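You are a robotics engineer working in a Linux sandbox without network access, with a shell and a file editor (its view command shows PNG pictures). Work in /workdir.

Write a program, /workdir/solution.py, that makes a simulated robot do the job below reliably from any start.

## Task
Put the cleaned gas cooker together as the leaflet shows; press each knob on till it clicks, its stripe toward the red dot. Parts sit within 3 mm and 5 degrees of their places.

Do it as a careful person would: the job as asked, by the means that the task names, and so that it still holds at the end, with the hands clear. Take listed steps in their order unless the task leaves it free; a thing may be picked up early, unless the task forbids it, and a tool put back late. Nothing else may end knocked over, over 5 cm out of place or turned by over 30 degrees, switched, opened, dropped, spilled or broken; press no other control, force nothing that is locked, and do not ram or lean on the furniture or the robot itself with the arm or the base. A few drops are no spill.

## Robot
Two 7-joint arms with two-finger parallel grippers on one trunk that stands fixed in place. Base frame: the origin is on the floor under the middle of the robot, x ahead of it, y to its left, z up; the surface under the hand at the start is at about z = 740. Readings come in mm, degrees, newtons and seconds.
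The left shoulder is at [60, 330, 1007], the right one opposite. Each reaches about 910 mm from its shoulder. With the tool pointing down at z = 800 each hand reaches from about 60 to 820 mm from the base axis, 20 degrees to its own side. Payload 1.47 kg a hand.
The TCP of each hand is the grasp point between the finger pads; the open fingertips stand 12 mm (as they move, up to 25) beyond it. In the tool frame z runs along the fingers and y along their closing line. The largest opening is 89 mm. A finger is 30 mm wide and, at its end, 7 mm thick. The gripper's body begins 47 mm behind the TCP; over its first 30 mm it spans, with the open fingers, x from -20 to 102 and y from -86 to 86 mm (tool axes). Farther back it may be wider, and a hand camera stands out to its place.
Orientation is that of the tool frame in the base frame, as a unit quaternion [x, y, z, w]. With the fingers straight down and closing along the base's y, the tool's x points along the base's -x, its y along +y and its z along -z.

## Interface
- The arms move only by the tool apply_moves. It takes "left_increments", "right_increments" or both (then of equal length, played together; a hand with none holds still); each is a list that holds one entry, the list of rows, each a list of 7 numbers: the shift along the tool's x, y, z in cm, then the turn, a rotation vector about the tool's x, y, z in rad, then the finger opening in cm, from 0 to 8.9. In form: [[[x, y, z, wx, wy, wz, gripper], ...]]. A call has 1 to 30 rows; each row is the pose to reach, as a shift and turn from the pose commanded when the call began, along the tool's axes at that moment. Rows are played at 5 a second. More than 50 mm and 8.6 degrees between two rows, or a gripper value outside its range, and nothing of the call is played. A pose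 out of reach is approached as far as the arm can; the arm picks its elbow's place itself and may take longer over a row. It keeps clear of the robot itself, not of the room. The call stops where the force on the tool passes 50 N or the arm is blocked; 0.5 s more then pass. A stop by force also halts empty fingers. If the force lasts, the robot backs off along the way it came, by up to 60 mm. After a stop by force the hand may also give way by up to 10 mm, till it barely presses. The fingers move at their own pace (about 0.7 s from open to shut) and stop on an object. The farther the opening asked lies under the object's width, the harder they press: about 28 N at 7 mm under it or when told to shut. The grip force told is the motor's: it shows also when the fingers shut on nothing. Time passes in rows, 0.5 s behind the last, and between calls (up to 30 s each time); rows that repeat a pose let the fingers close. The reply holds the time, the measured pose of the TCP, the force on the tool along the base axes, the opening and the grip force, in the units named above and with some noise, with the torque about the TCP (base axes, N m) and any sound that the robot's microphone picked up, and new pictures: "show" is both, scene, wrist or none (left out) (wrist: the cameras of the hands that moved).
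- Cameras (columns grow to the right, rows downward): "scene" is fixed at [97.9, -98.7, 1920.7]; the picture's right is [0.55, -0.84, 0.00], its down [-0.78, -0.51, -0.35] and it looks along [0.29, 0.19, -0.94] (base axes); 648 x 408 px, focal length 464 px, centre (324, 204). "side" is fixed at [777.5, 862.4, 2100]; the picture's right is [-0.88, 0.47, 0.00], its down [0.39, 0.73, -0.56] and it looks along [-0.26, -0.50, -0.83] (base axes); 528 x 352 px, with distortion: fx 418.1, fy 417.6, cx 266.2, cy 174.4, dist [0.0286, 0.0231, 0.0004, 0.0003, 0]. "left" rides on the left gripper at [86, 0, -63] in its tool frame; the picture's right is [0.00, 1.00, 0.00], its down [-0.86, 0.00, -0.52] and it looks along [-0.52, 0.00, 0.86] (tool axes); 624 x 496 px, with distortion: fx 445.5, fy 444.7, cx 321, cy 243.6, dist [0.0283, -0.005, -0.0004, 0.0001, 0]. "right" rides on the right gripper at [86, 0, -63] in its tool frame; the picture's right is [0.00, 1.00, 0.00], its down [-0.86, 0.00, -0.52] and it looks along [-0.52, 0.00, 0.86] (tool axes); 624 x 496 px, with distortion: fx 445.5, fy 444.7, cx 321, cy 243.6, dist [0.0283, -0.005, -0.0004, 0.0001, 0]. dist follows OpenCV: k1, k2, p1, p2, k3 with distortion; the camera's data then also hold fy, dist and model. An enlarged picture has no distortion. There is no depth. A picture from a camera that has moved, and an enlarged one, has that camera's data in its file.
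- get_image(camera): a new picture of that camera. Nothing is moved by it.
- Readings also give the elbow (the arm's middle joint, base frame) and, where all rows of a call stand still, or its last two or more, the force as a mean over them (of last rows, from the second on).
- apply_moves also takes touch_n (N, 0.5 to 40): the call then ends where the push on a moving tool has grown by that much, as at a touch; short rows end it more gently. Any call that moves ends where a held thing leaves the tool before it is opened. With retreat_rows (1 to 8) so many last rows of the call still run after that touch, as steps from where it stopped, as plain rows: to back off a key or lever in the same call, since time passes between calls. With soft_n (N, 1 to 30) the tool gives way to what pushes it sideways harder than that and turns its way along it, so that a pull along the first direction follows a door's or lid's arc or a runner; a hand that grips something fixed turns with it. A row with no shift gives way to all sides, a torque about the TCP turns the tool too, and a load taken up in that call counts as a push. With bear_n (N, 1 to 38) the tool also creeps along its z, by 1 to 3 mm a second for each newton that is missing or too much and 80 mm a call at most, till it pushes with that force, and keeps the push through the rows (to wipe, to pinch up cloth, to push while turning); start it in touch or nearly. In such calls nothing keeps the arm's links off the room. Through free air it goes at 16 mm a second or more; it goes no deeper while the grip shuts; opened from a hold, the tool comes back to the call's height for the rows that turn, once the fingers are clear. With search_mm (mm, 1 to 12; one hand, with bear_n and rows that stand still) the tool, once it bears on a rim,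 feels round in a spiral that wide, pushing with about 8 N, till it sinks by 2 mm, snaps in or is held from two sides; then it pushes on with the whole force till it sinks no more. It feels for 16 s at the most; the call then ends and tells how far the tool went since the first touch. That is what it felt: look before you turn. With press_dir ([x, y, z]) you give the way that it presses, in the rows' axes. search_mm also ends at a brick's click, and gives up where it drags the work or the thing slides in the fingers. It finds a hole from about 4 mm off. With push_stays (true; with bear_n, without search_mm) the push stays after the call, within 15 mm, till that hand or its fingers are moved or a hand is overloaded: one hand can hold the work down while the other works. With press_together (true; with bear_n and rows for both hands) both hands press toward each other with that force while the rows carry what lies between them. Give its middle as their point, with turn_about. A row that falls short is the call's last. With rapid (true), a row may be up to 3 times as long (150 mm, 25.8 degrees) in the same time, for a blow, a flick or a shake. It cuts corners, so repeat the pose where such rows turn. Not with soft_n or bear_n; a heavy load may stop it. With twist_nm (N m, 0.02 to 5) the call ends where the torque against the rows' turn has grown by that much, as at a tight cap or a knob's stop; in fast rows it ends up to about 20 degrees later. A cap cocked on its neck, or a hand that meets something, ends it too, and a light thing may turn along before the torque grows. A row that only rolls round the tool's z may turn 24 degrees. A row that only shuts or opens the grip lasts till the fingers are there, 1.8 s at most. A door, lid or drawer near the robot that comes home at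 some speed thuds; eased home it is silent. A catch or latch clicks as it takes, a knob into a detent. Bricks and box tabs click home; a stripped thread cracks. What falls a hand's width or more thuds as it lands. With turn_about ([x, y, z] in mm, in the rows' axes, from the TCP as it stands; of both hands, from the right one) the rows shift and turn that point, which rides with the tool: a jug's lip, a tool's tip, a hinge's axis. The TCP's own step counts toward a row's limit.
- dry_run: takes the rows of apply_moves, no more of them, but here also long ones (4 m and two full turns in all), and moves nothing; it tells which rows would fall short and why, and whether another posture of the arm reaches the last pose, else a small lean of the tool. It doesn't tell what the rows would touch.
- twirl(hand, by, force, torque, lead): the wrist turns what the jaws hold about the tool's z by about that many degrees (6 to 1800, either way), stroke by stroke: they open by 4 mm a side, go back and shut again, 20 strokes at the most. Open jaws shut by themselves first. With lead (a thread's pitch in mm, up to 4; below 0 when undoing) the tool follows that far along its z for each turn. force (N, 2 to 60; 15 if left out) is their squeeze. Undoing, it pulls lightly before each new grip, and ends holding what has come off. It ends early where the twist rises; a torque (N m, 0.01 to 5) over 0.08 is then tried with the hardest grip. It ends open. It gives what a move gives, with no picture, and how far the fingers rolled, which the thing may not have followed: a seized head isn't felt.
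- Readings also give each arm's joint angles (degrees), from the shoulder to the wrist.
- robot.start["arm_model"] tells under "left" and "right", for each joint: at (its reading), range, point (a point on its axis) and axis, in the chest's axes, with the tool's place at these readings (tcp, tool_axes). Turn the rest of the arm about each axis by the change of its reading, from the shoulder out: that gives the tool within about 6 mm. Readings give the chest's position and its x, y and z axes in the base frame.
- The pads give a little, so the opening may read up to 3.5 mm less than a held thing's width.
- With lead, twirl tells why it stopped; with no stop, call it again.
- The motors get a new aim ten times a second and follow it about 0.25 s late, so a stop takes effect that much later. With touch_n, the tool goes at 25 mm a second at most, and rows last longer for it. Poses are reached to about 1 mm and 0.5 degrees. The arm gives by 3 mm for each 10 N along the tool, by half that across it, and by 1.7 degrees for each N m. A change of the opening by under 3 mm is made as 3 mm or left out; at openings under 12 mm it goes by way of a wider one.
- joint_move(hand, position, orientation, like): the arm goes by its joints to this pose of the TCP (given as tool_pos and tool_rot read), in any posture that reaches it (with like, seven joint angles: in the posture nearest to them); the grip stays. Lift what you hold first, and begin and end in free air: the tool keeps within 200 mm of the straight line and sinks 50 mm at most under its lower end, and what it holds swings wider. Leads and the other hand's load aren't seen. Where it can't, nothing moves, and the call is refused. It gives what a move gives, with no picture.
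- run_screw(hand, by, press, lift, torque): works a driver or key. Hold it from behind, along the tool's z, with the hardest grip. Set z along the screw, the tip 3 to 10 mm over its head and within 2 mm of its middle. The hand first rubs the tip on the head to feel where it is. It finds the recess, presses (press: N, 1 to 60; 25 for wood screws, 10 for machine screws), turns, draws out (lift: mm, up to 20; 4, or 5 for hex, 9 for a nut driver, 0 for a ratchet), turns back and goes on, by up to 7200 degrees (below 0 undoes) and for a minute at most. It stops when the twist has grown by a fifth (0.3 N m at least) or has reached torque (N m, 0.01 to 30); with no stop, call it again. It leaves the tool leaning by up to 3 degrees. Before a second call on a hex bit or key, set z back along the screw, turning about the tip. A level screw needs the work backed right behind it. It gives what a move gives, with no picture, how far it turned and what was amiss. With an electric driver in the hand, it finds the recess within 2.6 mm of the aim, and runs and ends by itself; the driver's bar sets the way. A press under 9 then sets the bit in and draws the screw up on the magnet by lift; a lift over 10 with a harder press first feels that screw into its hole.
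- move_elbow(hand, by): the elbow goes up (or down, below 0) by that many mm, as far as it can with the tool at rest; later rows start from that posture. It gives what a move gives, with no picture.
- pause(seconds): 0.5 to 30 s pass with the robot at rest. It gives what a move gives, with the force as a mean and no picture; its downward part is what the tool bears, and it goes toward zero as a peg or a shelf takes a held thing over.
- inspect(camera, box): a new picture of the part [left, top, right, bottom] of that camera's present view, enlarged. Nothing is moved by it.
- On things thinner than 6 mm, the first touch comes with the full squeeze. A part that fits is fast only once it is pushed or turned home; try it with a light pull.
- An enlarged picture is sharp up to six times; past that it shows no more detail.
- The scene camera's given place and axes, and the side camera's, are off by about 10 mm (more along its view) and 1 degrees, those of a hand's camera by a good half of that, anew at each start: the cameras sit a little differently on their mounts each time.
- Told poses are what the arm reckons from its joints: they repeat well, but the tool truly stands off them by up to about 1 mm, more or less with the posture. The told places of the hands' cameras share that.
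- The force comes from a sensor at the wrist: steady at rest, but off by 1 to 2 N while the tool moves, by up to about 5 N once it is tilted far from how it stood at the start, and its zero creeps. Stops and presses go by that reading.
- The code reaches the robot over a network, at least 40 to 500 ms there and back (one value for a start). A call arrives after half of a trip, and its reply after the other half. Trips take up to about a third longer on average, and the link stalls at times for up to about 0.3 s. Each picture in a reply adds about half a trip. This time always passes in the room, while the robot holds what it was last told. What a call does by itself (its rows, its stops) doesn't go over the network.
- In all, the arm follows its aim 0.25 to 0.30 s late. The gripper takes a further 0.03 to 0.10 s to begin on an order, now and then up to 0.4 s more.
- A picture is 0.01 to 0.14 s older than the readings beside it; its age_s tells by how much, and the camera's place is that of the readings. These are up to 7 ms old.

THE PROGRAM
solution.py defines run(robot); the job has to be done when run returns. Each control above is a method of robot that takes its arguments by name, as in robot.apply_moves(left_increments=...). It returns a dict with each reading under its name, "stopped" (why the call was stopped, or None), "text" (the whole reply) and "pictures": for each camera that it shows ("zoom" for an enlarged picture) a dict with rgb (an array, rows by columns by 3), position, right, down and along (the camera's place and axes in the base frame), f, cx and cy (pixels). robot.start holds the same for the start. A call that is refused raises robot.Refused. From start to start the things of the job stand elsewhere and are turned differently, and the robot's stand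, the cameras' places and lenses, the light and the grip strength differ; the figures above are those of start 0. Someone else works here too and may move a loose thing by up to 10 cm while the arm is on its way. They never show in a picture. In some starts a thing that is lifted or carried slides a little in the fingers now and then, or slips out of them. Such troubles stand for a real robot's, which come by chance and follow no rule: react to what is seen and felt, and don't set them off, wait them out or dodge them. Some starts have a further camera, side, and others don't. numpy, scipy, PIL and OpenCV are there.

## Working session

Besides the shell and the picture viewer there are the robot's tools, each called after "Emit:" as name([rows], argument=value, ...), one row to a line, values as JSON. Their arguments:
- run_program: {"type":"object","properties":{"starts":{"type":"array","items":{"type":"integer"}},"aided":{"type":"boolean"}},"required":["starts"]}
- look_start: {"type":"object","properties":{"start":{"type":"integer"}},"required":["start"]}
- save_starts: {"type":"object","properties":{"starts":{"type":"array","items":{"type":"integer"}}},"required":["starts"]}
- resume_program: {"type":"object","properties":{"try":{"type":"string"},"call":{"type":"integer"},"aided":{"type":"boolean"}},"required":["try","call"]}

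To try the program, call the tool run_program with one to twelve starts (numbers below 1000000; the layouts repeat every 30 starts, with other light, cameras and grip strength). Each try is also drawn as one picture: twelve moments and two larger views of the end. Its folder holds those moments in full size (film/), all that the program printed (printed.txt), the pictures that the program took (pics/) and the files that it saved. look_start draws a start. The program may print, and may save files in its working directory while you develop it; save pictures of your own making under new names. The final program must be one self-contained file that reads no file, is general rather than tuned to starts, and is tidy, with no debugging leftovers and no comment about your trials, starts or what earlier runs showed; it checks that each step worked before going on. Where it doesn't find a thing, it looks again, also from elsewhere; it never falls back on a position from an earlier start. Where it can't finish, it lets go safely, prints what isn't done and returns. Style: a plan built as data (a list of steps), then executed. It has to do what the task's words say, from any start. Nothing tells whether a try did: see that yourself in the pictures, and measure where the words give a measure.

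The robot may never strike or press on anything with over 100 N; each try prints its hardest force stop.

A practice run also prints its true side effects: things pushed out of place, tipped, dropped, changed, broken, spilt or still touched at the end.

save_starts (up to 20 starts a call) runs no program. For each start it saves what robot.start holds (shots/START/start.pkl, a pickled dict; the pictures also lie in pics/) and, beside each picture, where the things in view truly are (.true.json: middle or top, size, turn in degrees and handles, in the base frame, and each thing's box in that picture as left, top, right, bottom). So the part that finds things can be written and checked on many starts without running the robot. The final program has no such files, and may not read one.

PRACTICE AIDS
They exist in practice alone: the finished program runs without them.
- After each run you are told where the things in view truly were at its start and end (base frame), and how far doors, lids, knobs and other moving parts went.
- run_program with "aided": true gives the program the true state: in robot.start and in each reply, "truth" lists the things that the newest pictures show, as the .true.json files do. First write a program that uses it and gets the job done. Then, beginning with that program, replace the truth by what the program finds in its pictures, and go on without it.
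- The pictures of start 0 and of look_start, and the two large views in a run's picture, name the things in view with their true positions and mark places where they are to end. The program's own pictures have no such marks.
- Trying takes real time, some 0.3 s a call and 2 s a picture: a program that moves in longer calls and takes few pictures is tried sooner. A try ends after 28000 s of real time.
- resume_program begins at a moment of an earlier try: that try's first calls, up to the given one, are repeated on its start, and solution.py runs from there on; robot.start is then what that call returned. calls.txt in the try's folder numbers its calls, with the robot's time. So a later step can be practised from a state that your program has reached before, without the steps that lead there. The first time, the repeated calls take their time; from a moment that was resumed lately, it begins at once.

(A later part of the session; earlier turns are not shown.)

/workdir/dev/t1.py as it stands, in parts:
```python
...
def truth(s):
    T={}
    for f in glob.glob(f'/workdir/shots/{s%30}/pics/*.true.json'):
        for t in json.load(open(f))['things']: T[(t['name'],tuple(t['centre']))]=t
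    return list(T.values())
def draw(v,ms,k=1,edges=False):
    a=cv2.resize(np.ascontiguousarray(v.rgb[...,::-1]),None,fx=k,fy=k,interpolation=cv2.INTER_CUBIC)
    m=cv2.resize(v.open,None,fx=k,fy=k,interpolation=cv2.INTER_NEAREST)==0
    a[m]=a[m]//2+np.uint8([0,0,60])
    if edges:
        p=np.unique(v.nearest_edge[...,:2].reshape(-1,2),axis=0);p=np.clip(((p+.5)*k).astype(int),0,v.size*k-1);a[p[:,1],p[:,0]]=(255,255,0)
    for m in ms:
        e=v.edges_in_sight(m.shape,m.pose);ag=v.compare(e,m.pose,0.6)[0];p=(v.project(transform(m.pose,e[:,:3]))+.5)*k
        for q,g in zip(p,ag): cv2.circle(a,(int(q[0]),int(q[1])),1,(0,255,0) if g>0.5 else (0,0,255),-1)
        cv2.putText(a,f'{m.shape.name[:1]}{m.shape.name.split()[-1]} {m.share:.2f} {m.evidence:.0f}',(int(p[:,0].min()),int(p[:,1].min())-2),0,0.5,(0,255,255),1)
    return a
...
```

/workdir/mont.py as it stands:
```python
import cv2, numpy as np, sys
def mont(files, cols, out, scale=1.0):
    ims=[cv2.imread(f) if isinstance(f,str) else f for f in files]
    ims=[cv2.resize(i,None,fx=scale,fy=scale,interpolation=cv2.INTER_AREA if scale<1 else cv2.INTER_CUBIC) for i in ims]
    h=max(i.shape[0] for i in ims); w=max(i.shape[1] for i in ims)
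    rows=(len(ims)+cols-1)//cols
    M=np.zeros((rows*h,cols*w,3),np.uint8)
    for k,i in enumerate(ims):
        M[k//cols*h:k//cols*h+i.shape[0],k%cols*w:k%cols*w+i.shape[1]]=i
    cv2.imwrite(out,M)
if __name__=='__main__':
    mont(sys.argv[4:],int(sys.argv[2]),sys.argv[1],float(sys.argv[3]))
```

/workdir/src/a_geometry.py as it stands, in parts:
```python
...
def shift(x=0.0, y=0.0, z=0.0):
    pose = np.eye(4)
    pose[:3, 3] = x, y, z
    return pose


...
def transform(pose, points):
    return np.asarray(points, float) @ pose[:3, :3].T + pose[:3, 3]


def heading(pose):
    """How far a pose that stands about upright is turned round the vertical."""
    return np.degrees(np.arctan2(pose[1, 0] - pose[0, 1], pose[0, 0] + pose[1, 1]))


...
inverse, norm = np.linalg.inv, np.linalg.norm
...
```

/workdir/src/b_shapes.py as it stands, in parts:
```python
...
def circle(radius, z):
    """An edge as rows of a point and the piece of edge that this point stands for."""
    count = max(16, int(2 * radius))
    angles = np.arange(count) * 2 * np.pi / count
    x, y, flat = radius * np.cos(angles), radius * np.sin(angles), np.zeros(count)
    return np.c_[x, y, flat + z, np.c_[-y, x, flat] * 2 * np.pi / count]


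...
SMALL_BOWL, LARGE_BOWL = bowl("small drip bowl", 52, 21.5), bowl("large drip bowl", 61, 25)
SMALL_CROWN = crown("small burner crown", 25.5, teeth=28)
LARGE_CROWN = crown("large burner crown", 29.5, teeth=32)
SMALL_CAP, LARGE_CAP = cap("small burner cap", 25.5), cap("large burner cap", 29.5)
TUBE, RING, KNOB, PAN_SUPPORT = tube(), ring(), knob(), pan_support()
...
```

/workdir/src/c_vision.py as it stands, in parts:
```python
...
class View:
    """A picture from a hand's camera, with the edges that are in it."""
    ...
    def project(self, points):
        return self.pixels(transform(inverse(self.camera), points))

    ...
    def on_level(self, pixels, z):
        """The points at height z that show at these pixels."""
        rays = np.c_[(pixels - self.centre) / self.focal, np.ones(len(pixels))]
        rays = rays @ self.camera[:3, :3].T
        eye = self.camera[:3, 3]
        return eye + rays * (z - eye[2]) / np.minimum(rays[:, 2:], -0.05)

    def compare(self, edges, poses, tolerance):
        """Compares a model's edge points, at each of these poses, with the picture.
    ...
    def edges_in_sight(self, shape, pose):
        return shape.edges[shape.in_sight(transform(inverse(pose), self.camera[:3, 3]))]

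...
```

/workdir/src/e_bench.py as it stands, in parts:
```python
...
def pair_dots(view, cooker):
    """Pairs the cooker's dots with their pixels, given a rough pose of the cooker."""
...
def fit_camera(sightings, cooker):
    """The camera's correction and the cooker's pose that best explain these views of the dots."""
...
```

Emit:
run_program(starts=[1])

```text
start 1: the program ran to its end; ended at 133 s after 70 calls; force stops 0; side effects: none; picture: runs/011_start1/film.png
truly, at the start (base frame, mm): small drip bowl middle [554.0, 423.0, 747.0], turned -124.0 degrees; brass mixing tube middle [433.0, 307.0, 756.0], turned 22.0 degrees; small burner crown middle [637.0, -416.0, 753.0], turned 170.0 degrees; small burner cap middle [416.0, -394.0, 748.0], turned -57.0 degrees; pan support middle [790.0, 427.0, 770.0], turned 104.0 degrees; chrome knob ring middle [412.0, 226.0, 744.0], turned -92.0 degrees; large drip bowl middle [465.0, -199.0, 747.0], turned -63.0 degrees; brass mixing tube middle [427.0, -80.0, 756.0], turned 105.0 degrees; large burner crown middle [553.0, 562.0, 753.0], turned -83.0 degrees; large burner cap middle [434.0, 555.0, 748.0], turned -64.0 degrees; pan support middle [753.0, -242.0, 770.0], turned -23.0 degrees; chrome knob ring middle [411.0, -13.0, 744.0], turned -85.0 degrees; gas knob middle [414.0, 146.0, 753.0], turned -174.0 degrees; gas knob middle [440.0, 90.0, 753.0], turned 1.0 degrees; two-ring gas cooker middle [605.0, 100.0, 782.0], turned -90.0 degrees
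truly, at the end (base frame, mm): small drip bowl middle [554.0, 423.0, 747.0], turned -124.0 degrees; brass mixing tube middle [433.0, 307.0, 756.0], turned 22.0 degrees; small burner crown middle [637.0, -416.0, 753.0], turned 170.0 degrees; small burner cap middle [416.0, -394.0, 748.0], turned -57.0 degrees; pan support middle [790.0, 427.0, 770.0], turned 104.0 degrees; chrome knob ring middle [412.0, 226.0, 744.0], turned -92.0 degrees; large drip bowl middle [465.0, -199.0, 747.0], turned -63.0 degrees; brass mixing tube middle [427.0, -80.0, 756.0], turned 105.0 degrees; large burner crown middle [553.0, 562.0, 753.0], turned -83.0 degrees; large burner cap middle [434.0, 555.0, 748.0], turned -64.0 degrees; pan support middle [753.0, -242.0, 770.0], turned -23.0 degrees; chrome knob ring middle [411.0, -13.0, 744.0], turned -85.0 degrees; gas knob middle [414.0, 146.0, 753.0], turned -174.0 degrees; gas knob middle [440.0, 90.0, 753.0], turned 1.0 degrees
rough [599.2   96.24 802.  ] -0.20036962729818056
left [-1.43 -4.21  0.64 -0.13 -0.64 -0.36] [605.13  99.99 801.83] 0.04 [-0.41  0.26  0.03]
   [ 457.09  239.46 1071.61] [-37.2, -49.0, 37.8, 141.2, 44.6, 55.4, -34.0]
   [ 458.66  531.31 1071.72] [-66.5, -34.7, 33.4, 137.1, 31.7, 44.6, -23.5]
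   [ 716.03  490.56 1070.9 ] [-57.4, 25.0, 54.1, 90.0, -30.5, 45.6, 18.1]
right [-2.7  -1.66 -2.63  0.73  0.17  0.15] [605.95  98.72 801.99] -0.11 [ 0.19 -1.27  0.09]
   [ 462.55  -53.3  1071.9 ] [38.0, -19.9, -2.9, 131.9, -2.8, 37.0, 2.7]
   [ 456.74 -349.09 1070.95] [13.1, -40.5, -13.0, 145.5, -14.6, 44.0, 11.3]
   [ 714.72 -302.6  1072.22] [18.1, 12.7, -17.3, 96.9, 5.9, 39.8, -3.6]
```

```bash
cd /workdir; python3 - <<'EOF'
import pickle
from mont import mont
L=pickle.load(open('runs/011_start1/log.pkl','rb'))
mont([l['pic']['rgb'][...,::-1].copy() for l in L],6,'v/a.png',0.5)
for l in L: print(l['side'],l['by'][:3],l['q'],l['t'])
EOF
```

```text
left ['look_at', 'look_down', 'find_cooker'] [0.0, -32.1, 27.7, 134.1, 24.3, 45.4, -18.2] 18.2
left ['look_at', 'calibrate', 'run'] [-3.8, -22.7, 30.6, 142.3, 23.5, 28.3, -16.8] 22.0
left ['look_at', 'calibrate', 'run'] [-7.3, 19.9, 38.1, 95.4, -12.8, 68.8, 8.4] 26.0
left ['look_at', 'calibrate', 'run'] [-6.8, 7.3, 23.5, 123.2, -3.7, 50.3, 92.5] 31.9
left ['look_at', 'calibrate', 'run'] [-14.3, -11.6, 24.1, 142.2, 21.7, 38.0, 127.5] 36.7
left ['look_at', 'calibrate', 'run'] [-9.4, 7.9, 26.3, 124.2, -4.4, 49.0, 3.6] 44.0
left ['look_at', 'calibrate', 'run'] [-14.5, 7.9, 32.0, 123.2, -5.6, 50.2, -85.7] 49.5
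left ['look_at', 'calibrate', 'run'] [-15.7, 7.7, 37.0, 108.2, 2.2, 72.9, -140.0] 54.0
left ['look_at', 'look_down', 'run'] [-37.2, -49.0, 37.8, 141.2, 44.6, 55.4, -34.0] 61.4
left ['look_at', 'look_down', 'run'] [-66.5, -34.7, 33.4, 137.1, 31.7, 44.6, -23.5] 66.3
left ['look_at', 'look_down', 'run'] [-57.4, 25.0, 54.1, 90.0, -30.5, 45.6, 18.1] 71.1
right ['look_at', 'calibrate', 'run'] [13.5, 3.7, 29.8, 120.1, -4.3, 25.7, 2.9] 85.4
right ['look_at', 'calibrate', 'run'] [30.3, 47.2, 24.0, 50.4, -17.4, 85.1, 7.3] 89.2
right ['look_at', 'calibrate', 'run'] [2.0, 28.8, 40.3, 99.9, -21.3, 59.4, -75.4] 94.8
right ['look_at', 'calibrate', 'run'] [-13.1, 11.4, 56.0, 122.4, -27.6, 42.2, -125.3] 99.5
right ['look_at', 'calibrate', 'run'] [12.2, 25.5, 27.1, 101.7, -13.4, 56.1, 9.1] 106.9
right ['look_at', 'calibrate', 'run'] [23.0, 23.7, 14.5, 100.6, -6.9, 56.6, 94.6] 112.4
right ['look_at', 'calibrate', 'run'] [35.4, 27.6, 6.6, 78.8, -9.3, 81.6, 144.4] 116.7
right ['look_at', 'look_down', 'run'] [38.0, -19.9, -2.9, 131.9, -2.8, 37.0, 2.7] 123.7
right ['look_at', 'look_down', 'run'] [13.1, -40.5, -13.0, 145.5, -14.6, 44.0, 11.3] 128.6
right ['look_at', 'look_down', 'run'] [18.1, 12.7, -17.3, 96.9, 5.9, 39.8, -3.6] 133.3
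```

View /workdir/v/a.png

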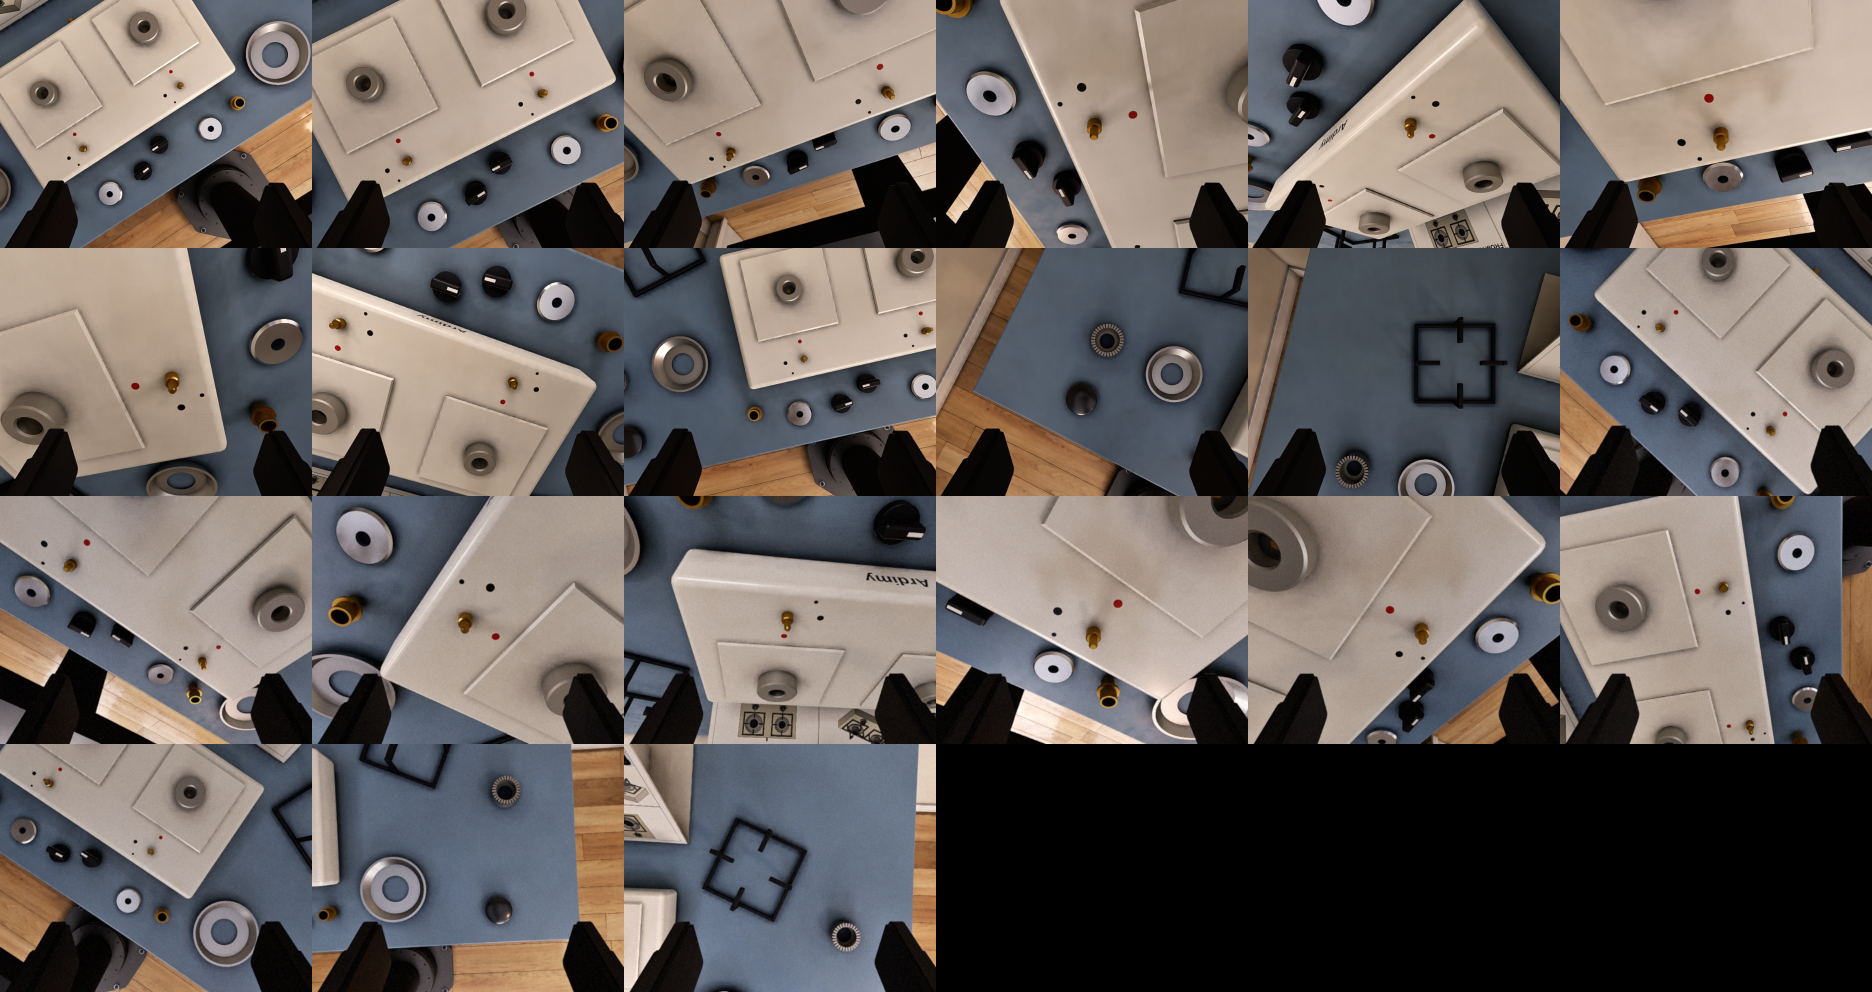

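Emit:
run_program(starts=[2,3,4,5,6,7,8,9])

```text
start 2: the program ran to its end; ended at 133 s after 70 calls; force stops 0; side effects: none; picture: runs/012_start2/film.png
truly, at the start (base frame, mm): small drip bowl middle [469.0, 323.0, 747.0], turned 97.0 degrees; brass mixing tube middle [356.0, -65.0, 756.0], turned -86.0 degrees; small burner crown middle [516.0, -486.0, 753.0], turned -92.0 degrees; small burner cap middle [412.0, -413.0, 748.0], turned -151.0 degrees; pan support middle [657.0, 394.0, 770.0], turned -116.0 degrees; chrome knob ring middle [352.0, 217.0, 744.0], turned 142.0 degrees; large drip bowl middle [403.0, -267.0, 747.0], turned 96.0 degrees; brass mixing tube middle [376.0, -131.0, 756.0], turned 125.0 degrees; large burner crown middle [488.0, 491.0, 753.0], turned -24.0 degrees; large burner cap middle [357.0, 584.0, 748.0], turned 132.0 degrees; pan support middle [626.0, -342.0, 770.0], turned -163.0 degrees; chrome knob ring middle [342.0, -10.0, 744.0], turned -3.0 degrees; gas knob middle [320.0, 76.0, 753.0], turned -79.0 degrees; gas knob middle [380.0, 71.0, 753.0], turned -128.0 degrees; two-ring gas cooker middle [555.0, 50.0, 782.0], turned -90.0 degrees
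truly, at the end (base frame, mm): small drip bowl middle [469.0, 323.0, 747.0], turned 97.0 degrees; brass mixing tube middle [356.0, -65.0, 756.0], turned -86.0 degrees; small burner crown middle [516.0, -486.0, 753.0], turned -92.0 degrees; small burner cap middle [412.0, -413.0, 748.0], turned -151.0 degrees; pan support middle [657.0, 394.0, 770.0], turned -116.0 degrees; chrome knob ring middle [352.0, 217.0, 744.0], turned 142.0 degrees; large drip bowl middle [403.0, -267.0, 747.0], turned 96.0 degrees; brass mixing tube middle [376.0, -131.0, 756.0], turned 125.0 degrees; large burner crown middle [488.0, 491.0, 753.0], turned -24.0 degrees; large burner cap middle [357.0, 584.0, 748.0], turned 132.0 degrees; pan support middle [626.0, -342.0, 770.0], turned -163.0 degrees; chrome knob ring middle [342.0, -10.0, 744.0], turned -3.0 degrees; gas knob middle [320.0, 76.0, 753.0], turned -79.0 degrees; gas knob middle [380.0, 71.0, 753.0], turned -128.0 degrees; gas cooker leaflet middle [860.0, -40.0, 873.0], turned -90.0 degrees
rough [552.88  49.67 802.  ] -0.17723995553198932
left [-0.21 -1.25 11.72  0.24 -0.21 -0.11] [555.75  49.77 801.95] -0.06 [ 0.04 -0.68  0.04]
   [ 407.96  193.55 1072.03] [-27.7, -57.2, 34.4, 145.5, 45.5, 60.5, -35.3]
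   [ 409.73  483.96 1071.7 ] [-58.9, -48.5, 26.7, 145.8, 33.3, 51.7, -26.0]
   [ 666.72  443.4  1072.46] [-72.9, 11.3, 66.6, 105.6, -17.4, 39.4, 11.5]
right [ 1.32  2.09 -1.7   0.22  0.15  0.11] [554.58  52.38 802.25] 0.04 [0.07 1.34 0.53]
   [ 411.43  -99.39 1072.01] [37.4, -34.5, -3.8, 142.8, -3.7, 40.7, 2.9]
   [ 405.67 -391.17 1071.7 ] [7.0, -51.4, -13.2, 150.7, -17.3, 50.1, 13.3]
   [ 665.57 -345.88 1073.1 ] [17.7, 2.8, -19.8, 108.7, 1.8, 37.6, -1.2]

start 3: the program ran to its end; ended at 137 s after 69 calls; force stops 0; side effects: none; picture: runs/012_start3/film.png
truly, at the start (base frame, mm): small drip bowl middle [491.0, 355.0, 747.0], turned 84.0 degrees; brass mixing tube middle [444.0, 242.0, 756.0], turned -88.0 degrees; small burner crown middle [488.0, -490.0, 753.0], turned 144.0 degrees; small burner cap middle [640.0, -409.0, 748.0], turned -63.0 degrees; pan support middle [707.0, 377.0, 770.0], turned -117.0 degrees; chrome knob ring middle [450.0, 187.0, 744.0], turned -177.0 degrees; large drip bowl middle [541.0, -255.0, 747.0], turned -19.0 degrees; brass mixing tube middle [555.0, -423.0, 756.0], turned 106.0 degrees; large burner crown middle [489.0, 506.0, 753.0], turned 106.0 degrees; large burner cap middle [586.0, 529.0, 748.0], turned 172.0 degrees; pan support middle [783.0, -308.0, 770.0], turned -90.0 degrees; chrome knob ring middle [472.0, -64.0, 744.0], turned -122.0 degrees; gas knob middle [453.0, 94.0, 753.0], turned -176.0 degrees; gas knob middle [450.0, 31.0, 753.0], turned 96.0 degrees; two-ring gas cooker middle [655.0, 50.0, 782.0], turned -90.0 degrees
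truly, at the end (base frame, mm): small drip bowl middle [491.0, 355.0, 747.0], turned 84.0 degrees; brass mixing tube middle [444.0, 242.0, 756.0], turned -88.0 degrees; small burner crown middle [488.0, -490.0, 753.0], turned 144.0 degrees; small burner cap middle [640.0, -409.0, 748.0], turned -63.0 degrees; pan support middle [707.0, 377.0, 770.0], turned -117.0 degrees; chrome knob ring middle [450.0, 187.0, 744.0], turned -177.0 degrees; large drip bowl middle [541.0, -255.0, 747.0], turned -19.0 degrees; brass mixing tube middle [555.0, -423.0, 756.0], turned 106.0 degrees; large burner crown middle [489.0, 506.0, 753.0], turned 106.0 degrees; large burner cap middle [586.0, 529.0, 748.0], turned 172.0 degrees; pan support middle [783.0, -308.0, 770.0], turned -90.0 degrees; chrome knob ring middle [472.0, -64.0, 744.0], turned -122.0 degrees; gas knob middle [453.0, 94.0, 753.0], turned -176.0 degrees; gas knob middle [450.0, 31.0, 753.0], turned 96.0 degrees
rough [650.54  52.5  802.  ] -0.4489848031375544
left [-0.29 -3.3   1.07  0.36 -0.1  -0.81] [655.76  50.51 800.29] 0.34 [0.35 0.07 0.07]
   [ 507.26  191.58 1070.3 ] [-24.2, -30.3, 36.0, 134.2, 29.6, 42.3, -21.5]
   [ 505.09  486.29 1069.24] [-47.1, -25.8, 24.7, 134.5, 18.6, 39.3, -13.7]
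   [ 763.39  444.91 1070.19] [-35.7, 28.2, 35.3, 79.6, -22.6, 46.6, 12.6]
right [ 1.14  0.21  7.11 -0.13  0.35 -0.2 ] [654.04  50.4  801.78] -0.04 [-1.22 -0.24  0.06]
   [ 509.05  -97.73 1071.81] [14.0, -16.7, 12.2, 128.7, 6.8, 36.7, -5.2]
   [ 502.22 -393.69 1071.82] [-6.2, -28.3, -1.8, 138.7, -1.3, 38.5, 1.0]
   [ 763.69 -349.65 1070.28] [-2.7, 22.9, 1.6, 82.2, -1.5, 44.1, 1.3]

start 4: the program ran to its end; ended at 132 s after 71 calls; force stops 0; side effects: none; picture: runs/012_start4/film.png
truly, at the start (base frame, mm): small drip bowl middle [438.0, 446.0, 747.0], turned 88.0 degrees; brass mixing tube middle [431.0, 346.0, 756.0], turned -107.0 degrees; small burner crown middle [500.0, -301.0, 753.0], turned 49.0 degrees; small burner cap middle [588.0, -329.0, 748.0], turned -158.0 degrees; pan support middle [681.0, 505.0, 770.0], turned 172.0 degrees; chrome knob ring middle [430.0, 258.0, 744.0], turned -105.0 degrees; large drip bowl middle [469.0, -135.0, 747.0], turned -85.0 degrees; brass mixing tube middle [382.0, -236.0, 756.0], turned 126.0 degrees; large burner crown middle [521.0, 574.0, 753.0], turned -99.0 degrees; large burner cap middle [420.0, 630.0, 748.0], turned -51.0 degrees; pan support middle [750.0, -227.0, 770.0], turned -157.0 degrees; chrome knob ring middle [412.0, 6.0, 744.0], turned -113.0 degrees; gas knob middle [435.0, 182.0, 753.0], turned -156.0 degrees; gas knob middle [417.0, 106.0, 753.0], turned -27.0 degrees; two-ring gas cooker middle [605.0, 150.0, 782.0], turned -90.0 degrees
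truly, at the end (base frame, mm): small drip bowl middle [438.0, 446.0, 747.0], turned 88.0 degrees; brass mixing tube middle [431.0, 346.0, 756.0], turned -107.0 degrees; small burner crown middle [500.0, -301.0, 753.0], turned 49.0 degrees; small burner cap middle [588.0, -329.0, 748.0], turned -158.0 degrees; pan support middle [681.0, 505.0, 770.0], turned 172.0 degrees; chrome knob ring middle [430.0, 258.0, 744.0], turned -105.0 degrees; large drip bowl middle [469.0, -135.0, 747.0], turned -85.0 degrees; brass mixing tube middle [382.0, -236.0, 756.0], turned 126.0 degrees; large burner crown middle [521.0, 574.0, 753.0], turned -99.0 degrees; large burner cap middle [420.0, 630.0, 748.0], turned -51.0 degrees; pan support middle [750.0, -227.0, 770.0], turned -157.0 degrees; chrome knob ring middle [412.0, 6.0, 744.0], turned -113.0 degrees; gas knob middle [435.0, 182.0, 753.0], turned -156.0 degrees; gas knob middle [417.0, 106.0, 753.0], turned -27.0 degrees
rough [603.61 157.49 802.  ] -0.1842842785061688
left [ 4.42 -3.13  4.57  0.53 -0.05 -0.21] [605.88 149.28 801.82] 0.04 [ 0.27 -0.78 -0.09]
   [ 457.19  283.   1071.38] [-37.5, -48.2, 33.8, 143.1, 40.3, 53.1, -30.8]
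   [ 459.74  577.99 1071.47] [-67.5, -27.7, 31.3, 133.9, 24.3, 40.9, -17.7]
   [ 717.35  536.88 1071.6 ] [-55.4, 26.4, 48.2, 85.8, -28.2, 46.6, 15.7]
right [ 0.89  0.28  2.24 -0.54 -0.23 -0.1 ] [605.68 151.35 801.96] 0.04 [-0.05  1.46  0.25]
   [ 465.28   -3.73 1072.28] [27.4, -14.1, 10.5, 126.4, 4.4, 36.5, -3.1]
   [ 457.25 -301.79 1071.74] [7.3, -39.2, -3.1, 145.6, -2.7, 42.7, 1.3]
   [ 716.64 -253.67 1071.36] [8.7, 13.6, -2.5, 94.9, 0.7, 40.7, -0.3]

start 5: the program ran to its end; ended at 126 s after 68 calls; force stops 0; side effects: none; picture: runs/012_start5/film.png
truly, at the start (base frame, mm): small drip bowl middle [373.0, 374.0, 747.0], turned -91.0 degrees; brass mixing tube middle [565.0, 301.0, 756.0], turned -174.0 degrees; small burner crown middle [416.0, -417.0, 753.0], turned -77.0 degrees; small burner cap middle [387.0, -504.0, 748.0], turned 160.0 degrees; pan support middle [724.0, 413.0, 770.0], turned -179.0 degrees; chrome knob ring middle [384.0, 92.0, 744.0], turned -89.0 degrees; large drip bowl middle [452.0, -298.0, 747.0], turned -96.0 degrees; brass mixing tube middle [679.0, -192.0, 756.0], turned 90.0 degrees; large burner crown middle [558.0, 465.0, 753.0], turned 162.0 degrees; large burner cap middle [371.0, 523.0, 748.0], turned 18.0 degrees; pan support middle [634.0, -376.0, 770.0], turned -88.0 degrees; chrome knob ring middle [370.0, -87.0, 744.0], turned -126.0 degrees; gas knob middle [349.0, -6.0, 753.0], turned -100.0 degrees; gas knob middle [360.0, 264.0, 753.0], turned -90.0 degrees; two-ring gas cooker middle [555.0, 50.0, 782.0], turned -90.0 degrees
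truly, at the end (base frame, mm): small drip bowl middle [373.0, 374.0, 747.0], turned -91.0 degrees; brass mixing tube middle [565.0, 301.0, 756.0], turned -174.0 degrees; small burner crown middle [416.0, -417.0, 753.0], turned -77.0 degrees; small burner cap middle [387.0, -504.0, 748.0], turned 160.0 degrees; pan support middle [724.0, 413.0, 770.0], turned -179.0 degrees; chrome knob ring middle [384.0, 92.0, 744.0], turned -89.0 degrees; large drip bowl middle [452.0, -298.0, 747.0], turned -96.0 degrees; brass mixing tube middle [679.0, -192.0, 756.0], turned 90.0 degrees; large burner crown middle [558.0, 465.0, 753.0], turned 162.0 degrees; large burner cap middle [371.0, 523.0, 748.0], turned 18.0 degrees; pan support middle [634.0, -376.0, 770.0], turned -88.0 degrees; chrome knob ring middle [370.0, -87.0, 744.0], turned -126.0 degrees; gas knob middle [349.0, -6.0, 753.0], turned -100.0 degrees; gas knob middle [360.0, 264.0, 753.0], turned -90.0 degrees
rough [552.41  51.89 802.  ] -0.474210065690723
left [ 0.52 -0.94 -5.17  0.4  -0.04 -0.39] [555.64  49.91 801.78] -0.05 [-0.07 -0.88 -0.06]
   [ 408.54  194.95 1071.77] [-8.0, -49.0, 22.3, 147.6, 28.7, 50.4, -22.4]
   [ 408.34  483.41 1071.59] [-38.2, -44.1, 11.7, 147.6, 13.8, 45.5, -11.0]
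   [ 667.56  444.47 1072.71] [-35.8, 5.5, 26.0, 105.9, -4.1, 38.1, 3.0]
right [-2.96 -1.18  2.69  0.3  -0.55 -0.37] [555.68  51.67 801.93] -0.01 [0.06 1.22 0.53]
   [ 411.54  -99.7  1071.57] [45.7, -34.9, -10.8, 142.4, -10.9, 41.6, 8.1]
   [ 406.8  -391.41 1072.03] [14.5, -53.3, -18.8, 150.6, -25.1, 51.6, 19.4]
   [ 664.97 -346.56 1071.45] [29.2, 3.1, -31.6, 108.9, 3.2, 37.6, -2.2]

start 6: the program ran to its end; ended at 123 s after 69 calls; force stops 0; side effects: none; picture: runs/012_start6/film.png
truly, at the start (base frame, mm): small drip bowl middle [350.0, 444.0, 747.0], turned 35.0 degrees; brass mixing tube middle [239.0, 285.0, 756.0], turned -56.0 degrees; small burner crown middle [319.0, -303.0, 753.0], turned 4.0 degrees; small burner cap middle [401.0, -422.0, 748.0], turned -85.0 degrees; pan support middle [601.0, 444.0, 770.0], turned 37.0 degrees; chrome knob ring middle [263.0, 218.0, 744.0], turned -102.0 degrees; large drip bowl middle [352.0, -179.0, 747.0], turned -87.0 degrees; brass mixing tube middle [241.0, -143.0, 756.0], turned 179.0 degrees; large burner crown middle [392.0, 581.0, 753.0], turned -72.0 degrees; large burner cap middle [275.0, 600.0, 748.0], turned -113.0 degrees; pan support middle [556.0, -263.0, 770.0], turned -123.0 degrees; chrome knob ring middle [275.0, -41.0, 744.0], turned -115.0 degrees; gas knob middle [256.0, 142.0, 753.0], turned -171.0 degrees; gas knob middle [250.0, 74.0, 753.0], turned -39.0 degrees; two-ring gas cooker middle [455.0, 100.0, 782.0], turned -90.0 degrees; gas cooker leaflet middle [777.0, 67.0, 873.0], turned -89.0 degrees
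truly, at the end (base frame, mm): small drip bowl middle [350.0, 444.0, 747.0], turned 35.0 degrees; brass mixing tube middle [239.0, 285.0, 756.0], turned -56.0 degrees; small burner crown middle [319.0, -303.0, 753.0], turned 4.0 degrees; small burner cap middle [401.0, -422.0, 748.0], turned -85.0 degrees; pan support middle [601.0, 444.0, 770.0], turned 37.0 degrees; chrome knob ring middle [263.0, 218.0, 744.0], turned -102.0 degrees; large drip bowl middle [352.0, -179.0, 747.0], turned -87.0 degrees; brass mixing tube middle [241.0, -143.0, 756.0], turned 179.0 degrees; large burner crown middle [392.0, 581.0, 753.0], turned -72.0 degrees; large burner cap middle [275.0, 600.0, 748.0], turned -113.0 degrees; pan support middle [556.0, -263.0, 770.0], turned -123.0 degrees; chrome knob ring middle [275.0, -41.0, 744.0], turned -115.0 degrees; gas knob middle [256.0, 142.0, 753.0], turned -171.0 degrees; gas knob middle [250.0, 74.0, 753.0], turned -39.0 degrees
rough [460.55 101.3  802.  ] -0.30951604021736584
left [ 2.15  3.5   5.2  -0.16  0.13 -0.38] [455.87 100.37 801.89] 0.04 [-0.14 -0.29  0.24]
   [ 338.06  270.23 1071.95] [13.4, -46.7, -18.1, 142.3, 17.8, 77.5, -82.3]
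   [ 305.5   544.73 1070.75] [-30.4, -53.3, -17.6, 149.9, 5.1, 56.6, -38.6]
   [ 567.71  489.87 1071.1 ] [-25.7, -11.5, 7.7, 124.2, 2.9, 36.1, -2.1]
right [-2.34  3.9   5.33  0.38  0.28 -0.2 ] [455.28 101.04 802.25] 0.01 [-0.26  1.    0.38]
   [ 317.79  -57.79 1071.7 ] [40.5, -45.0, 4.8, 148.9, 6.1, 45.0, -4.9]
   [ 327.46 -313.04 1071.5 ] [-13.0, -55.8, 27.7, 144.6, -6.4, 76.5, 70.5]
   [ 566.05 -301.33 1071.5 ] [4.7, -16.1, -1.5, 128.5, -0.7, 36.9, 0.2]

start 7: the program ran to its end; ended at 123 s after 69 calls; force stops 0; side effects: none; picture: runs/012_start7/film.png
truly, at the start (base frame, mm): small drip bowl middle [410.0, 400.0, 747.0], turned -90.0 degrees; brass mixing tube middle [352.0, 278.0, 756.0], turned -2.0 degrees; small burner crown middle [533.0, -158.0, 753.0], turned 66.0 degrees; small burner cap middle [478.0, -403.0, 748.0], turned 139.0 degrees; pan support middle [708.0, 484.0, 770.0], turned 71.0 degrees; chrome knob ring middle [381.0, 211.0, 744.0], turned -122.0 degrees; large drip bowl middle [386.0, -216.0, 747.0], turned 96.0 degrees; brass mixing tube middle [381.0, -100.0, 756.0], turned 111.0 degrees; large burner crown middle [373.0, 515.0, 753.0], turned 153.0 degrees; large burner cap middle [528.0, 392.0, 748.0], turned 43.0 degrees; pan support middle [705.0, -269.0, 770.0], turned -138.0 degrees; chrome knob ring middle [362.0, -8.0, 744.0], turned -72.0 degrees; gas knob middle [360.0, 111.0, 753.0], turned -160.0 degrees; gas knob middle [320.0, 397.0, 753.0], turned 169.0 degrees; two-ring gas cooker middle [555.0, 100.0, 782.0], turned -90.0 degrees
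truly, at the end (base frame, mm): small drip bowl middle [410.0, 400.0, 747.0], turned -90.0 degrees; brass mixing tube middle [352.0, 278.0, 756.0], turned -2.0 degrees; small burner crown middle [533.0, -158.0, 753.0], turned 66.0 degrees; small burner cap middle [478.0, -403.0, 748.0], turned 139.0 degrees; pan support middle [708.0, 484.0, 770.0], turned 71.0 degrees; chrome knob ring middle [381.0, 211.0, 744.0], turned -122.0 degrees; large drip bowl middle [386.0, -216.0, 747.0], turned 96.0 degrees; brass mixing tube middle [381.0, -100.0, 756.0], turned 111.0 degrees; large burner crown middle [373.0, 515.0, 753.0], turned 153.0 degrees; large burner cap middle [528.0, 392.0, 748.0], turned 43.0 degrees; pan support middle [705.0, -269.0, 770.0], turned -138.0 degrees; chrome knob ring middle [362.0, -8.0, 744.0], turned -72.0 degrees; gas knob middle [360.0, 111.0, 753.0], turned -160.0 degrees; gas knob middle [320.0, 397.0, 753.0], turned 169.0 degrees
rough [556.08 103.05 802.  ] -0.35812135514595056
left [ 2.97  0.49  2.87  0.39 -0.12 -0.4 ] [556.19 100.25 802.13] 0.02 [ 0.21 -0.47 -0.12]
   [ 407.18  240.36 1072.  ] [-26.8, -57.1, 29.0, 148.1, 39.7, 58.5, -31.3]
   [ 411.39  530.46 1071.72] [-58.3, -41.4, 23.2, 143.8, 26.4, 46.1, -20.0]
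   [ 667.19  489.49 1071.06] [-60.7, 10.4, 49.3, 103.3, -13.4, 39.5, 8.7]
right [ 2.15 -2.09  4.75  0.65  0.13 -0.25] [555.88 102.26 802.7 ] -0.08 [-0.17  1.47  0.76]
   [ 414.28  -51.73 1071.96] [34.6, -27.9, 2.9, 138.2, 2.5, 38.7, -1.5]
   [ 405.35 -346.08 1073.22] [7.4, -52.1, -8.0, 151.7, -10.6, 49.5, 7.9]
   [ 665.62 -299.8  1072.18] [14.0, 2.8, -11.5, 108.9, 0.9, 37.2, -0.7]

start 8: the program ran to its end; ended at 126 s after 70 calls; force stops 0; side effects: none; picture: runs/012_start8/film.png
truly, at the start (base frame, mm): small drip bowl middle [516.0, 418.0, 747.0], turned -80.0 degrees; brass mixing tube middle [390.0, 335.0, 756.0], turned -149.0 degrees; small burner crown middle [494.0, -360.0, 753.0], turned -80.0 degrees; small burner cap middle [384.0, -177.0, 748.0], turned -74.0 degrees; pan support middle [730.0, 465.0, 770.0], turned -3.0 degrees; chrome knob ring middle [411.0, 248.0, 744.0], turned 109.0 degrees; large drip bowl middle [508.0, -214.0, 747.0], turned 176.0 degrees; brass mixing tube middle [501.0, -486.0, 756.0], turned -5.0 degrees; large burner crown middle [533.0, 567.0, 753.0], turned -113.0 degrees; large burner cap middle [419.0, 536.0, 748.0], turned -93.0 degrees; pan support middle [745.0, -243.0, 770.0], turned -35.0 degrees; chrome knob ring middle [389.0, -61.0, 744.0], turned 109.0 degrees; gas knob middle [430.0, 134.0, 753.0], turned 173.0 degrees; gas knob middle [446.0, 7.0, 753.0], turned -2.0 degrees; two-ring gas cooker middle [605.0, 100.0, 782.0], turned -90.0 degrees
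truly, at the end (base frame, mm): small drip bowl middle [516.0, 418.0, 747.0], turned -80.0 degrees; brass mixing tube middle [390.0, 335.0, 756.0], turned -149.0 degrees; small burner crown middle [494.0, -360.0, 753.0], turned -80.0 degrees; small burner cap middle [384.0, -177.0, 748.0], turned -74.0 degrees; pan support middle [730.0, 465.0, 770.0], turned -3.0 degrees; chrome knob ring middle [411.0, 248.0, 744.0], turned 109.0 degrees; large drip bowl middle [508.0, -214.0, 747.0], turned 176.0 degrees; brass mixing tube middle [501.0, -486.0, 756.0], turned -5.0 degrees; large burner crown middle [533.0, 567.0, 753.0], turned -113.0 degrees; large burner cap middle [419.0, 536.0, 748.0], turned -93.0 degrees; pan support middle [745.0, -243.0, 770.0], turned -35.0 degrees; chrome knob ring middle [389.0, -61.0, 744.0], turned 109.0 degrees; gas knob middle [430.0, 134.0, 753.0], turned 173.0 degrees; gas knob middle [446.0, 7.0, 753.0], turned -2.0 degrees
rough [600.74 103.5  802.  ] -0.1337315647644825
left [-3.96 -6.57  1.81 -0.06  0.49  0.07] [605.56 100.16 801.98] -0.14 [ 0.27  0.03 -0.22]
   [ 456.74  239.43 1071.76] [-37.4, -49.7, 37.9, 141.6, 45.0, 55.4, -33.8]
   [ 460.31  532.11 1073.28] [-67.9, -35.2, 34.6, 137.0, 32.5, 44.7, -24.0]
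   [ 717.83  489.77 1070.96] [-57.9, 25.8, 55.2, 89.4, -31.4, 46.4, 18.4]
right [  6.44  -0.34 -11.86   0.3   -0.4    0.11] [604.18 100.86 802.07] 0.0 [-0.88  0.38  0.31]
   [ 461.19  -51.29 1071.85] [21.7, -20.3, 11.9, 131.8, 6.9, 37.1, -4.9]
   [ 454.46 -347.25 1072.1 ] [-0.2, -39.7, -2.1, 145.9, -1.8, 42.8, 1.0]
   [ 714.24 -301.2  1070.92] [2.3, 12.6, 0.2, 96.4, -0.5, 40.1, 0.1]

start 9: the program ran to its end; ended at 142 s after 76 calls; force stops 0; side effects: none; picture: runs/012_start9/film.png
truly, at the start (base frame, mm): small drip bowl middle [341.0, 474.0, 747.0], turned -109.0 degrees; brass mixing tube middle [393.0, 612.0, 756.0], turned 128.0 degrees; small burner crown middle [382.0, -410.0, 753.0], turned -177.0 degrees; small burner cap middle [354.0, -258.0, 748.0], turned -165.0 degrees; pan support middle [606.0, 575.0, 770.0], turned -34.0 degrees; chrome knob ring middle [313.0, 195.0, 744.0], turned -6.0 degrees; large drip bowl middle [360.0, -150.0, 747.0], turned -90.0 degrees; brass mixing tube middle [276.0, -51.0, 756.0], turned -50.0 degrees; large burner crown middle [600.0, 401.0, 753.0], turned -99.0 degrees; large burner cap middle [306.0, 665.0, 748.0], turned -148.0 degrees; pan support middle [515.0, -244.0, 770.0], turned 90.0 degrees; chrome knob ring middle [326.0, 42.0, 744.0], turned -165.0 degrees; gas knob middle [338.0, -45.0, 753.0], turned 152.0 degrees; gas knob middle [299.0, 110.0, 753.0], turned -7.0 degrees; two-ring gas cooker middle [505.0, 150.0, 782.0], turned -90.0 degrees
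truly, at the end (base frame, mm): small drip bowl middle [341.0, 474.0, 747.0], turned -109.0 degrees; brass mixing tube middle [393.0, 612.0, 756.0], turned 128.0 degrees; small burner crown middle [382.0, -410.0, 753.0], turned -177.0 degrees; small burner cap middle [354.0, -258.0, 748.0], turned -165.0 degrees; pan support middle [606.0, 575.0, 770.0], turned -34.0 degrees; chrome knob ring middle [313.0, 195.0, 744.0], turned -6.0 degrees; large drip bowl middle [360.0, -150.0, 747.0], turned -90.0 degrees; brass mixing tube middle [276.0, -51.0, 756.0], turned -50.0 degrees; large burner crown middle [600.0, 401.0, 753.0], turned -99.0 degrees; large burner cap middle [306.0, 665.0, 748.0], turned -148.0 degrees; pan support middle [515.0, -244.0, 770.0], turned 90.0 degrees; chrome knob ring middle [326.0, 42.0, 744.0], turned -165.0 degrees; gas knob middle [338.0, -45.0, 753.0], turned 152.0 degrees; gas knob middle [299.0, 110.0, 753.0], turned -7.0 degrees
rough [506.38 152.3  802.  ] -0.5548161917069035
left [-9.74  1.7  -8.86 -0.01  1.27 -0.61] [505.21 150.12 802.07] -0.01 [-0.4   0.05  0.21]
   [ 363.08  305.83 1070.66] [22.4, -61.2, -22.3, 152.1, -3.9, 59.7, -30.9]
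   [ 362.53  574.65 1072.73] [-20.8, -42.7, -14.7, 146.3, -17.6, 45.3, 13.9]
   [ 617.47  535.36 1071.13] [-5.3, 0.6, -15.0, 111.3, 0.7, 37.1, -0.6]
right [-4.66 -1.66 -4.83  0.13  0.79 -0.  ] [505.62 148.76 801.98] 0.11 [ 0.28 -1.53  0.05]
   [ 367.3    -9.11 1071.8 ] [36.5, -29.2, 8.8, 139.0, 7.1, 39.0, -5.1]
   [ 360.58 -285.15 1070.87] [0.7, -58.3, 15.6, 152.1, -5.4, 60.0, 38.8]
   [ 616.69 -257.02 1072.43] [5.4, -5.8, 2.2, 118.3, -0.4, 36.4, 0.7]
```

```bash
cd /workdir && cat > dev/common.py <<'EOF'
import sys,pickle,json,glob,time,os
sys.path.insert(0,'/workdir')
for _f in sorted(glob.glob('/workdir/src/*.py')): exec(compile(open(_f).read(),_f,'exec'))
from mont import mont
np.set_printoptions(precision=2,suppress=True,linewidth=200)
NAME={'small drip bowl':SMALL_BOWL,'large drip bowl':LARGE_BOWL,'brass mixing tube':TUBE,'small burner crown':SMALL_CROWN,'large burner crown':LARGE_CROWN,'small burner cap':SMALL_CAP,'large burner cap':LARGE_CAP,'pan support':PAN_SUPPORT,'chrome knob ring':RING,'gas knob':KNOB}
def truth(s):
    T={}
    for f in glob.glob(f'/workdir/shots/{s%30}/pics/*.true.json'):
        for t in json.load(open(f))['things']: T[(t['name'],tuple(t['centre']))]=t
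    return list(T.values())
def true_cooker(s):
    ck=[t for t in truth(s) if t['name'].startswith('two')][0]['centre'];return shift(ck[0],ck[1],802)
def load(run): return pickle.load(open(f'/workdir/runs/{run}/log.pkl','rb'))
def view(l,cal=None): return View(l['pic'],l['cal'] if cal is None else cal,l['w'])
def draw(v,ms,k=1,edges=False):
    a=cv2.resize(np.ascontiguousarray(v.rgb[...,::-1]),None,fx=k,fy=k,interpolation=cv2.INTER_CUBIC)
    m=cv2.resize(v.open,None,fx=k,fy=k,interpolation=cv2.INTER_NEAREST)==0
    a[m]=a[m]//2+np.uint8([0,0,60])
    if edges:
        p=np.unique(v.nearest_edge[...,:2].reshape(-1,2),axis=0);p=np.clip(((p+.5)*k).astype(int),0,v.size*k-1);a[p[:,1],p[:,0]]=(255,255,0)
    for m in ms:
        e=v.edges_in_sight(m.shape,m.pose);ag=v.compare(e,m.pose,0.6)[0];p=(v.project(transform(m.pose,e[:,:3]))+.5)*k
        for q,g in zip(p,ag): cv2.circle(a,(int(q[0]),int(q[1])),1,(0,255,0) if g>0.5 else (0,0,255),-1)
        cv2.putText(a,f'{m.shape.name[:1]}{m.shape.name.split()[-1]} {m.share:.2f} {m.evidence:.0f}',(int(p[:,0].min()),int(p[:,1].min())-2),0,0.5,(0,255,255),1)
    return a
SURVEYS=['011_start1']+[f'012_start{s}' for s in range(2,10)]
EOF
cat > dev/t3.py <<'EOF'
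from common import *
acc={}
for r in SURVEYS:
    s=int(r.split('start')[1]);L=load(r);ck=true_cooker(s)
    for side in ('left','right'):
        V=[view(l) for l in L if l['side']==side and 'calibrate' in l['by']]
        S=[(v,*pair_dots(v,ck)) for v in V]
        cal,pose=fit_camera(S,ck)
        res=[]
        for v,d,p in S:
            v.camera=v.told@cal
            e=transform(inverse(pose),v.on_level(p,pose[2,3]))-d
            res.append(np.abs(e).max() if len(e) else 0)
            for dd,ee in zip(d,e): acc.setdefault(tuple(dd),[]).append(ee)
        print(s,side,[len(x[1]) for x in S],np.array(res),pose[:3,3]-ck[:3,3],round(heading(pose),2))
for k,v in acc.items(): print(np.array(k),len(v),np.median(v,0),np.std(v,0))
EOF
cd dev && python3 t3.py
```

```text
1 left [6, 6, 3, 5, 3, 3, 6] [0.27 0.39 0.12 0.62 0.3  0.3  0.19] [ 0.13 -0.01 -0.17] 0.04
1 right [6, 6, 3, 3, 3, 3, 6] [0.22 0.4  0.13 0.21 0.17 0.24 0.29] [ 0.95 -1.28  0.09] -0.1
2 left [5, 3, 3, 3, 3, 3, 3] [0.23 0.2  0.14 0.19 0.23 0.25 0.12] [ 0.75 -0.22 -0.05] -0.06
2 right [6, 6, 3, 3, 3, 3, 6] [0.27 0.32 0.21 0.22 0.14 0.29 0.65] [-0.42  2.38  0.28] 0.04
3 left [6, 6, 3, 4, 3, 3, 6] [0.45 0.19 0.25 1.93 0.43 0.27 0.63] [ 0.76  0.51 -1.71] 0.34
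3 right [6, 5, 3, 3, 3, 3, 6] [0.14 0.26 0.21 0.29 0.11 0.23 0.16] [-0.99  0.4   0.16] -0.03
4 left [6, 6, 3, 3, 3, 3, 5] [0.25 0.22 0.21 0.17 0.25 0.31 0.12] [ 0.88 -0.72 -0.18] 0.04
4 right [6, 6, 3, 3, 3, 3, 6] [0.21 0.26 0.09 0.19 0.15 0.12 0.14] [0.67 1.35 0.07] 0.04
5 left [6, 6, 4, 5, 3, 3, 6] [0.19 0.24 0.27 0.1  0.15 0.28 0.16] [ 0.64 -0.09 -0.22] -0.05
5 right [6, 6, 3, 3, 3, 3, 6] [0.22 0.3  0.09 0.17 0.15 0.18 0.4 ] [0.67 1.67 0.06] -0.01
6 left [6, 6, 4, 4, 3, 3, 6] [0.3  0.69 0.17 1.15 0.19 0.2  0.2 ] [ 0.87  0.37 -0.11] 0.04
6 right [6, 6, 3, 3, 3, 3, 5] [0.27 0.2  0.11 0.37 0.14 0.24 0.33] [0.27 1.04 0.29] 0.01
7 left [6, 6, 3, 3, 3, 3, 6] [0.16 0.56 0.24 0.31 0.17 0.14 0.32] [1.19 0.25 0.13] 0.02
7 right [6, 6, 3, 3, 3, 3, 3] [0.38 0.31 0.19 0.75 0.08 0.17 0.18] [0.89 2.26 0.67] -0.08
8 left [6, 6, 3, 3, 3, 3, 6] [0.22 0.24 0.33 0.31 0.13 0.16 0.18] [ 0.56  0.16 -0.02] -0.14
8 right [6, 6, 3, 3, 3, 3, 6] [0.39 0.36 0.12 0.27 0.19 0.32 0.3 ] [-0.83  0.86  0.08] 0.0
9 left [5, 6, 3, 3, 3, 3, 6] [0.28 0.36 0.25 0.12 0.19 0.15 0.24] [0.21 0.12 0.07] -0.01
9 right [6, 6, 3, 3, 3, 3, 6] [0.32 0.22 0.12 0.24 0.15 0.17 0.32] [ 0.62 -1.24 -0.06] 0.11
[ -65. -100.    0.] 92 [ 0.04 -0.03  0.  ] [0.19 0.28 0.  ]
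[-94.5 -69.    0. ] 94 [ 0.02 -0.06  0.  ] [0.12 0.13 0.  ]
[-113.5  -77.2    0. ] 90 [0.03 0.13 0.  ] [0.11 0.12 0.  ]
[-65. 100.   0.] 87 [-0.02 -0.05  0.  ] [0.12 0.17 0.  ]
[-94.5 131.    0. ] 84 [-0.02 -0.04  0.  ] [0.11 0.17 0.  ]
[-113.5  122.8    0. ] 87 [0.   0.14 0.  ] [0.12 0.18 0.  ]
```

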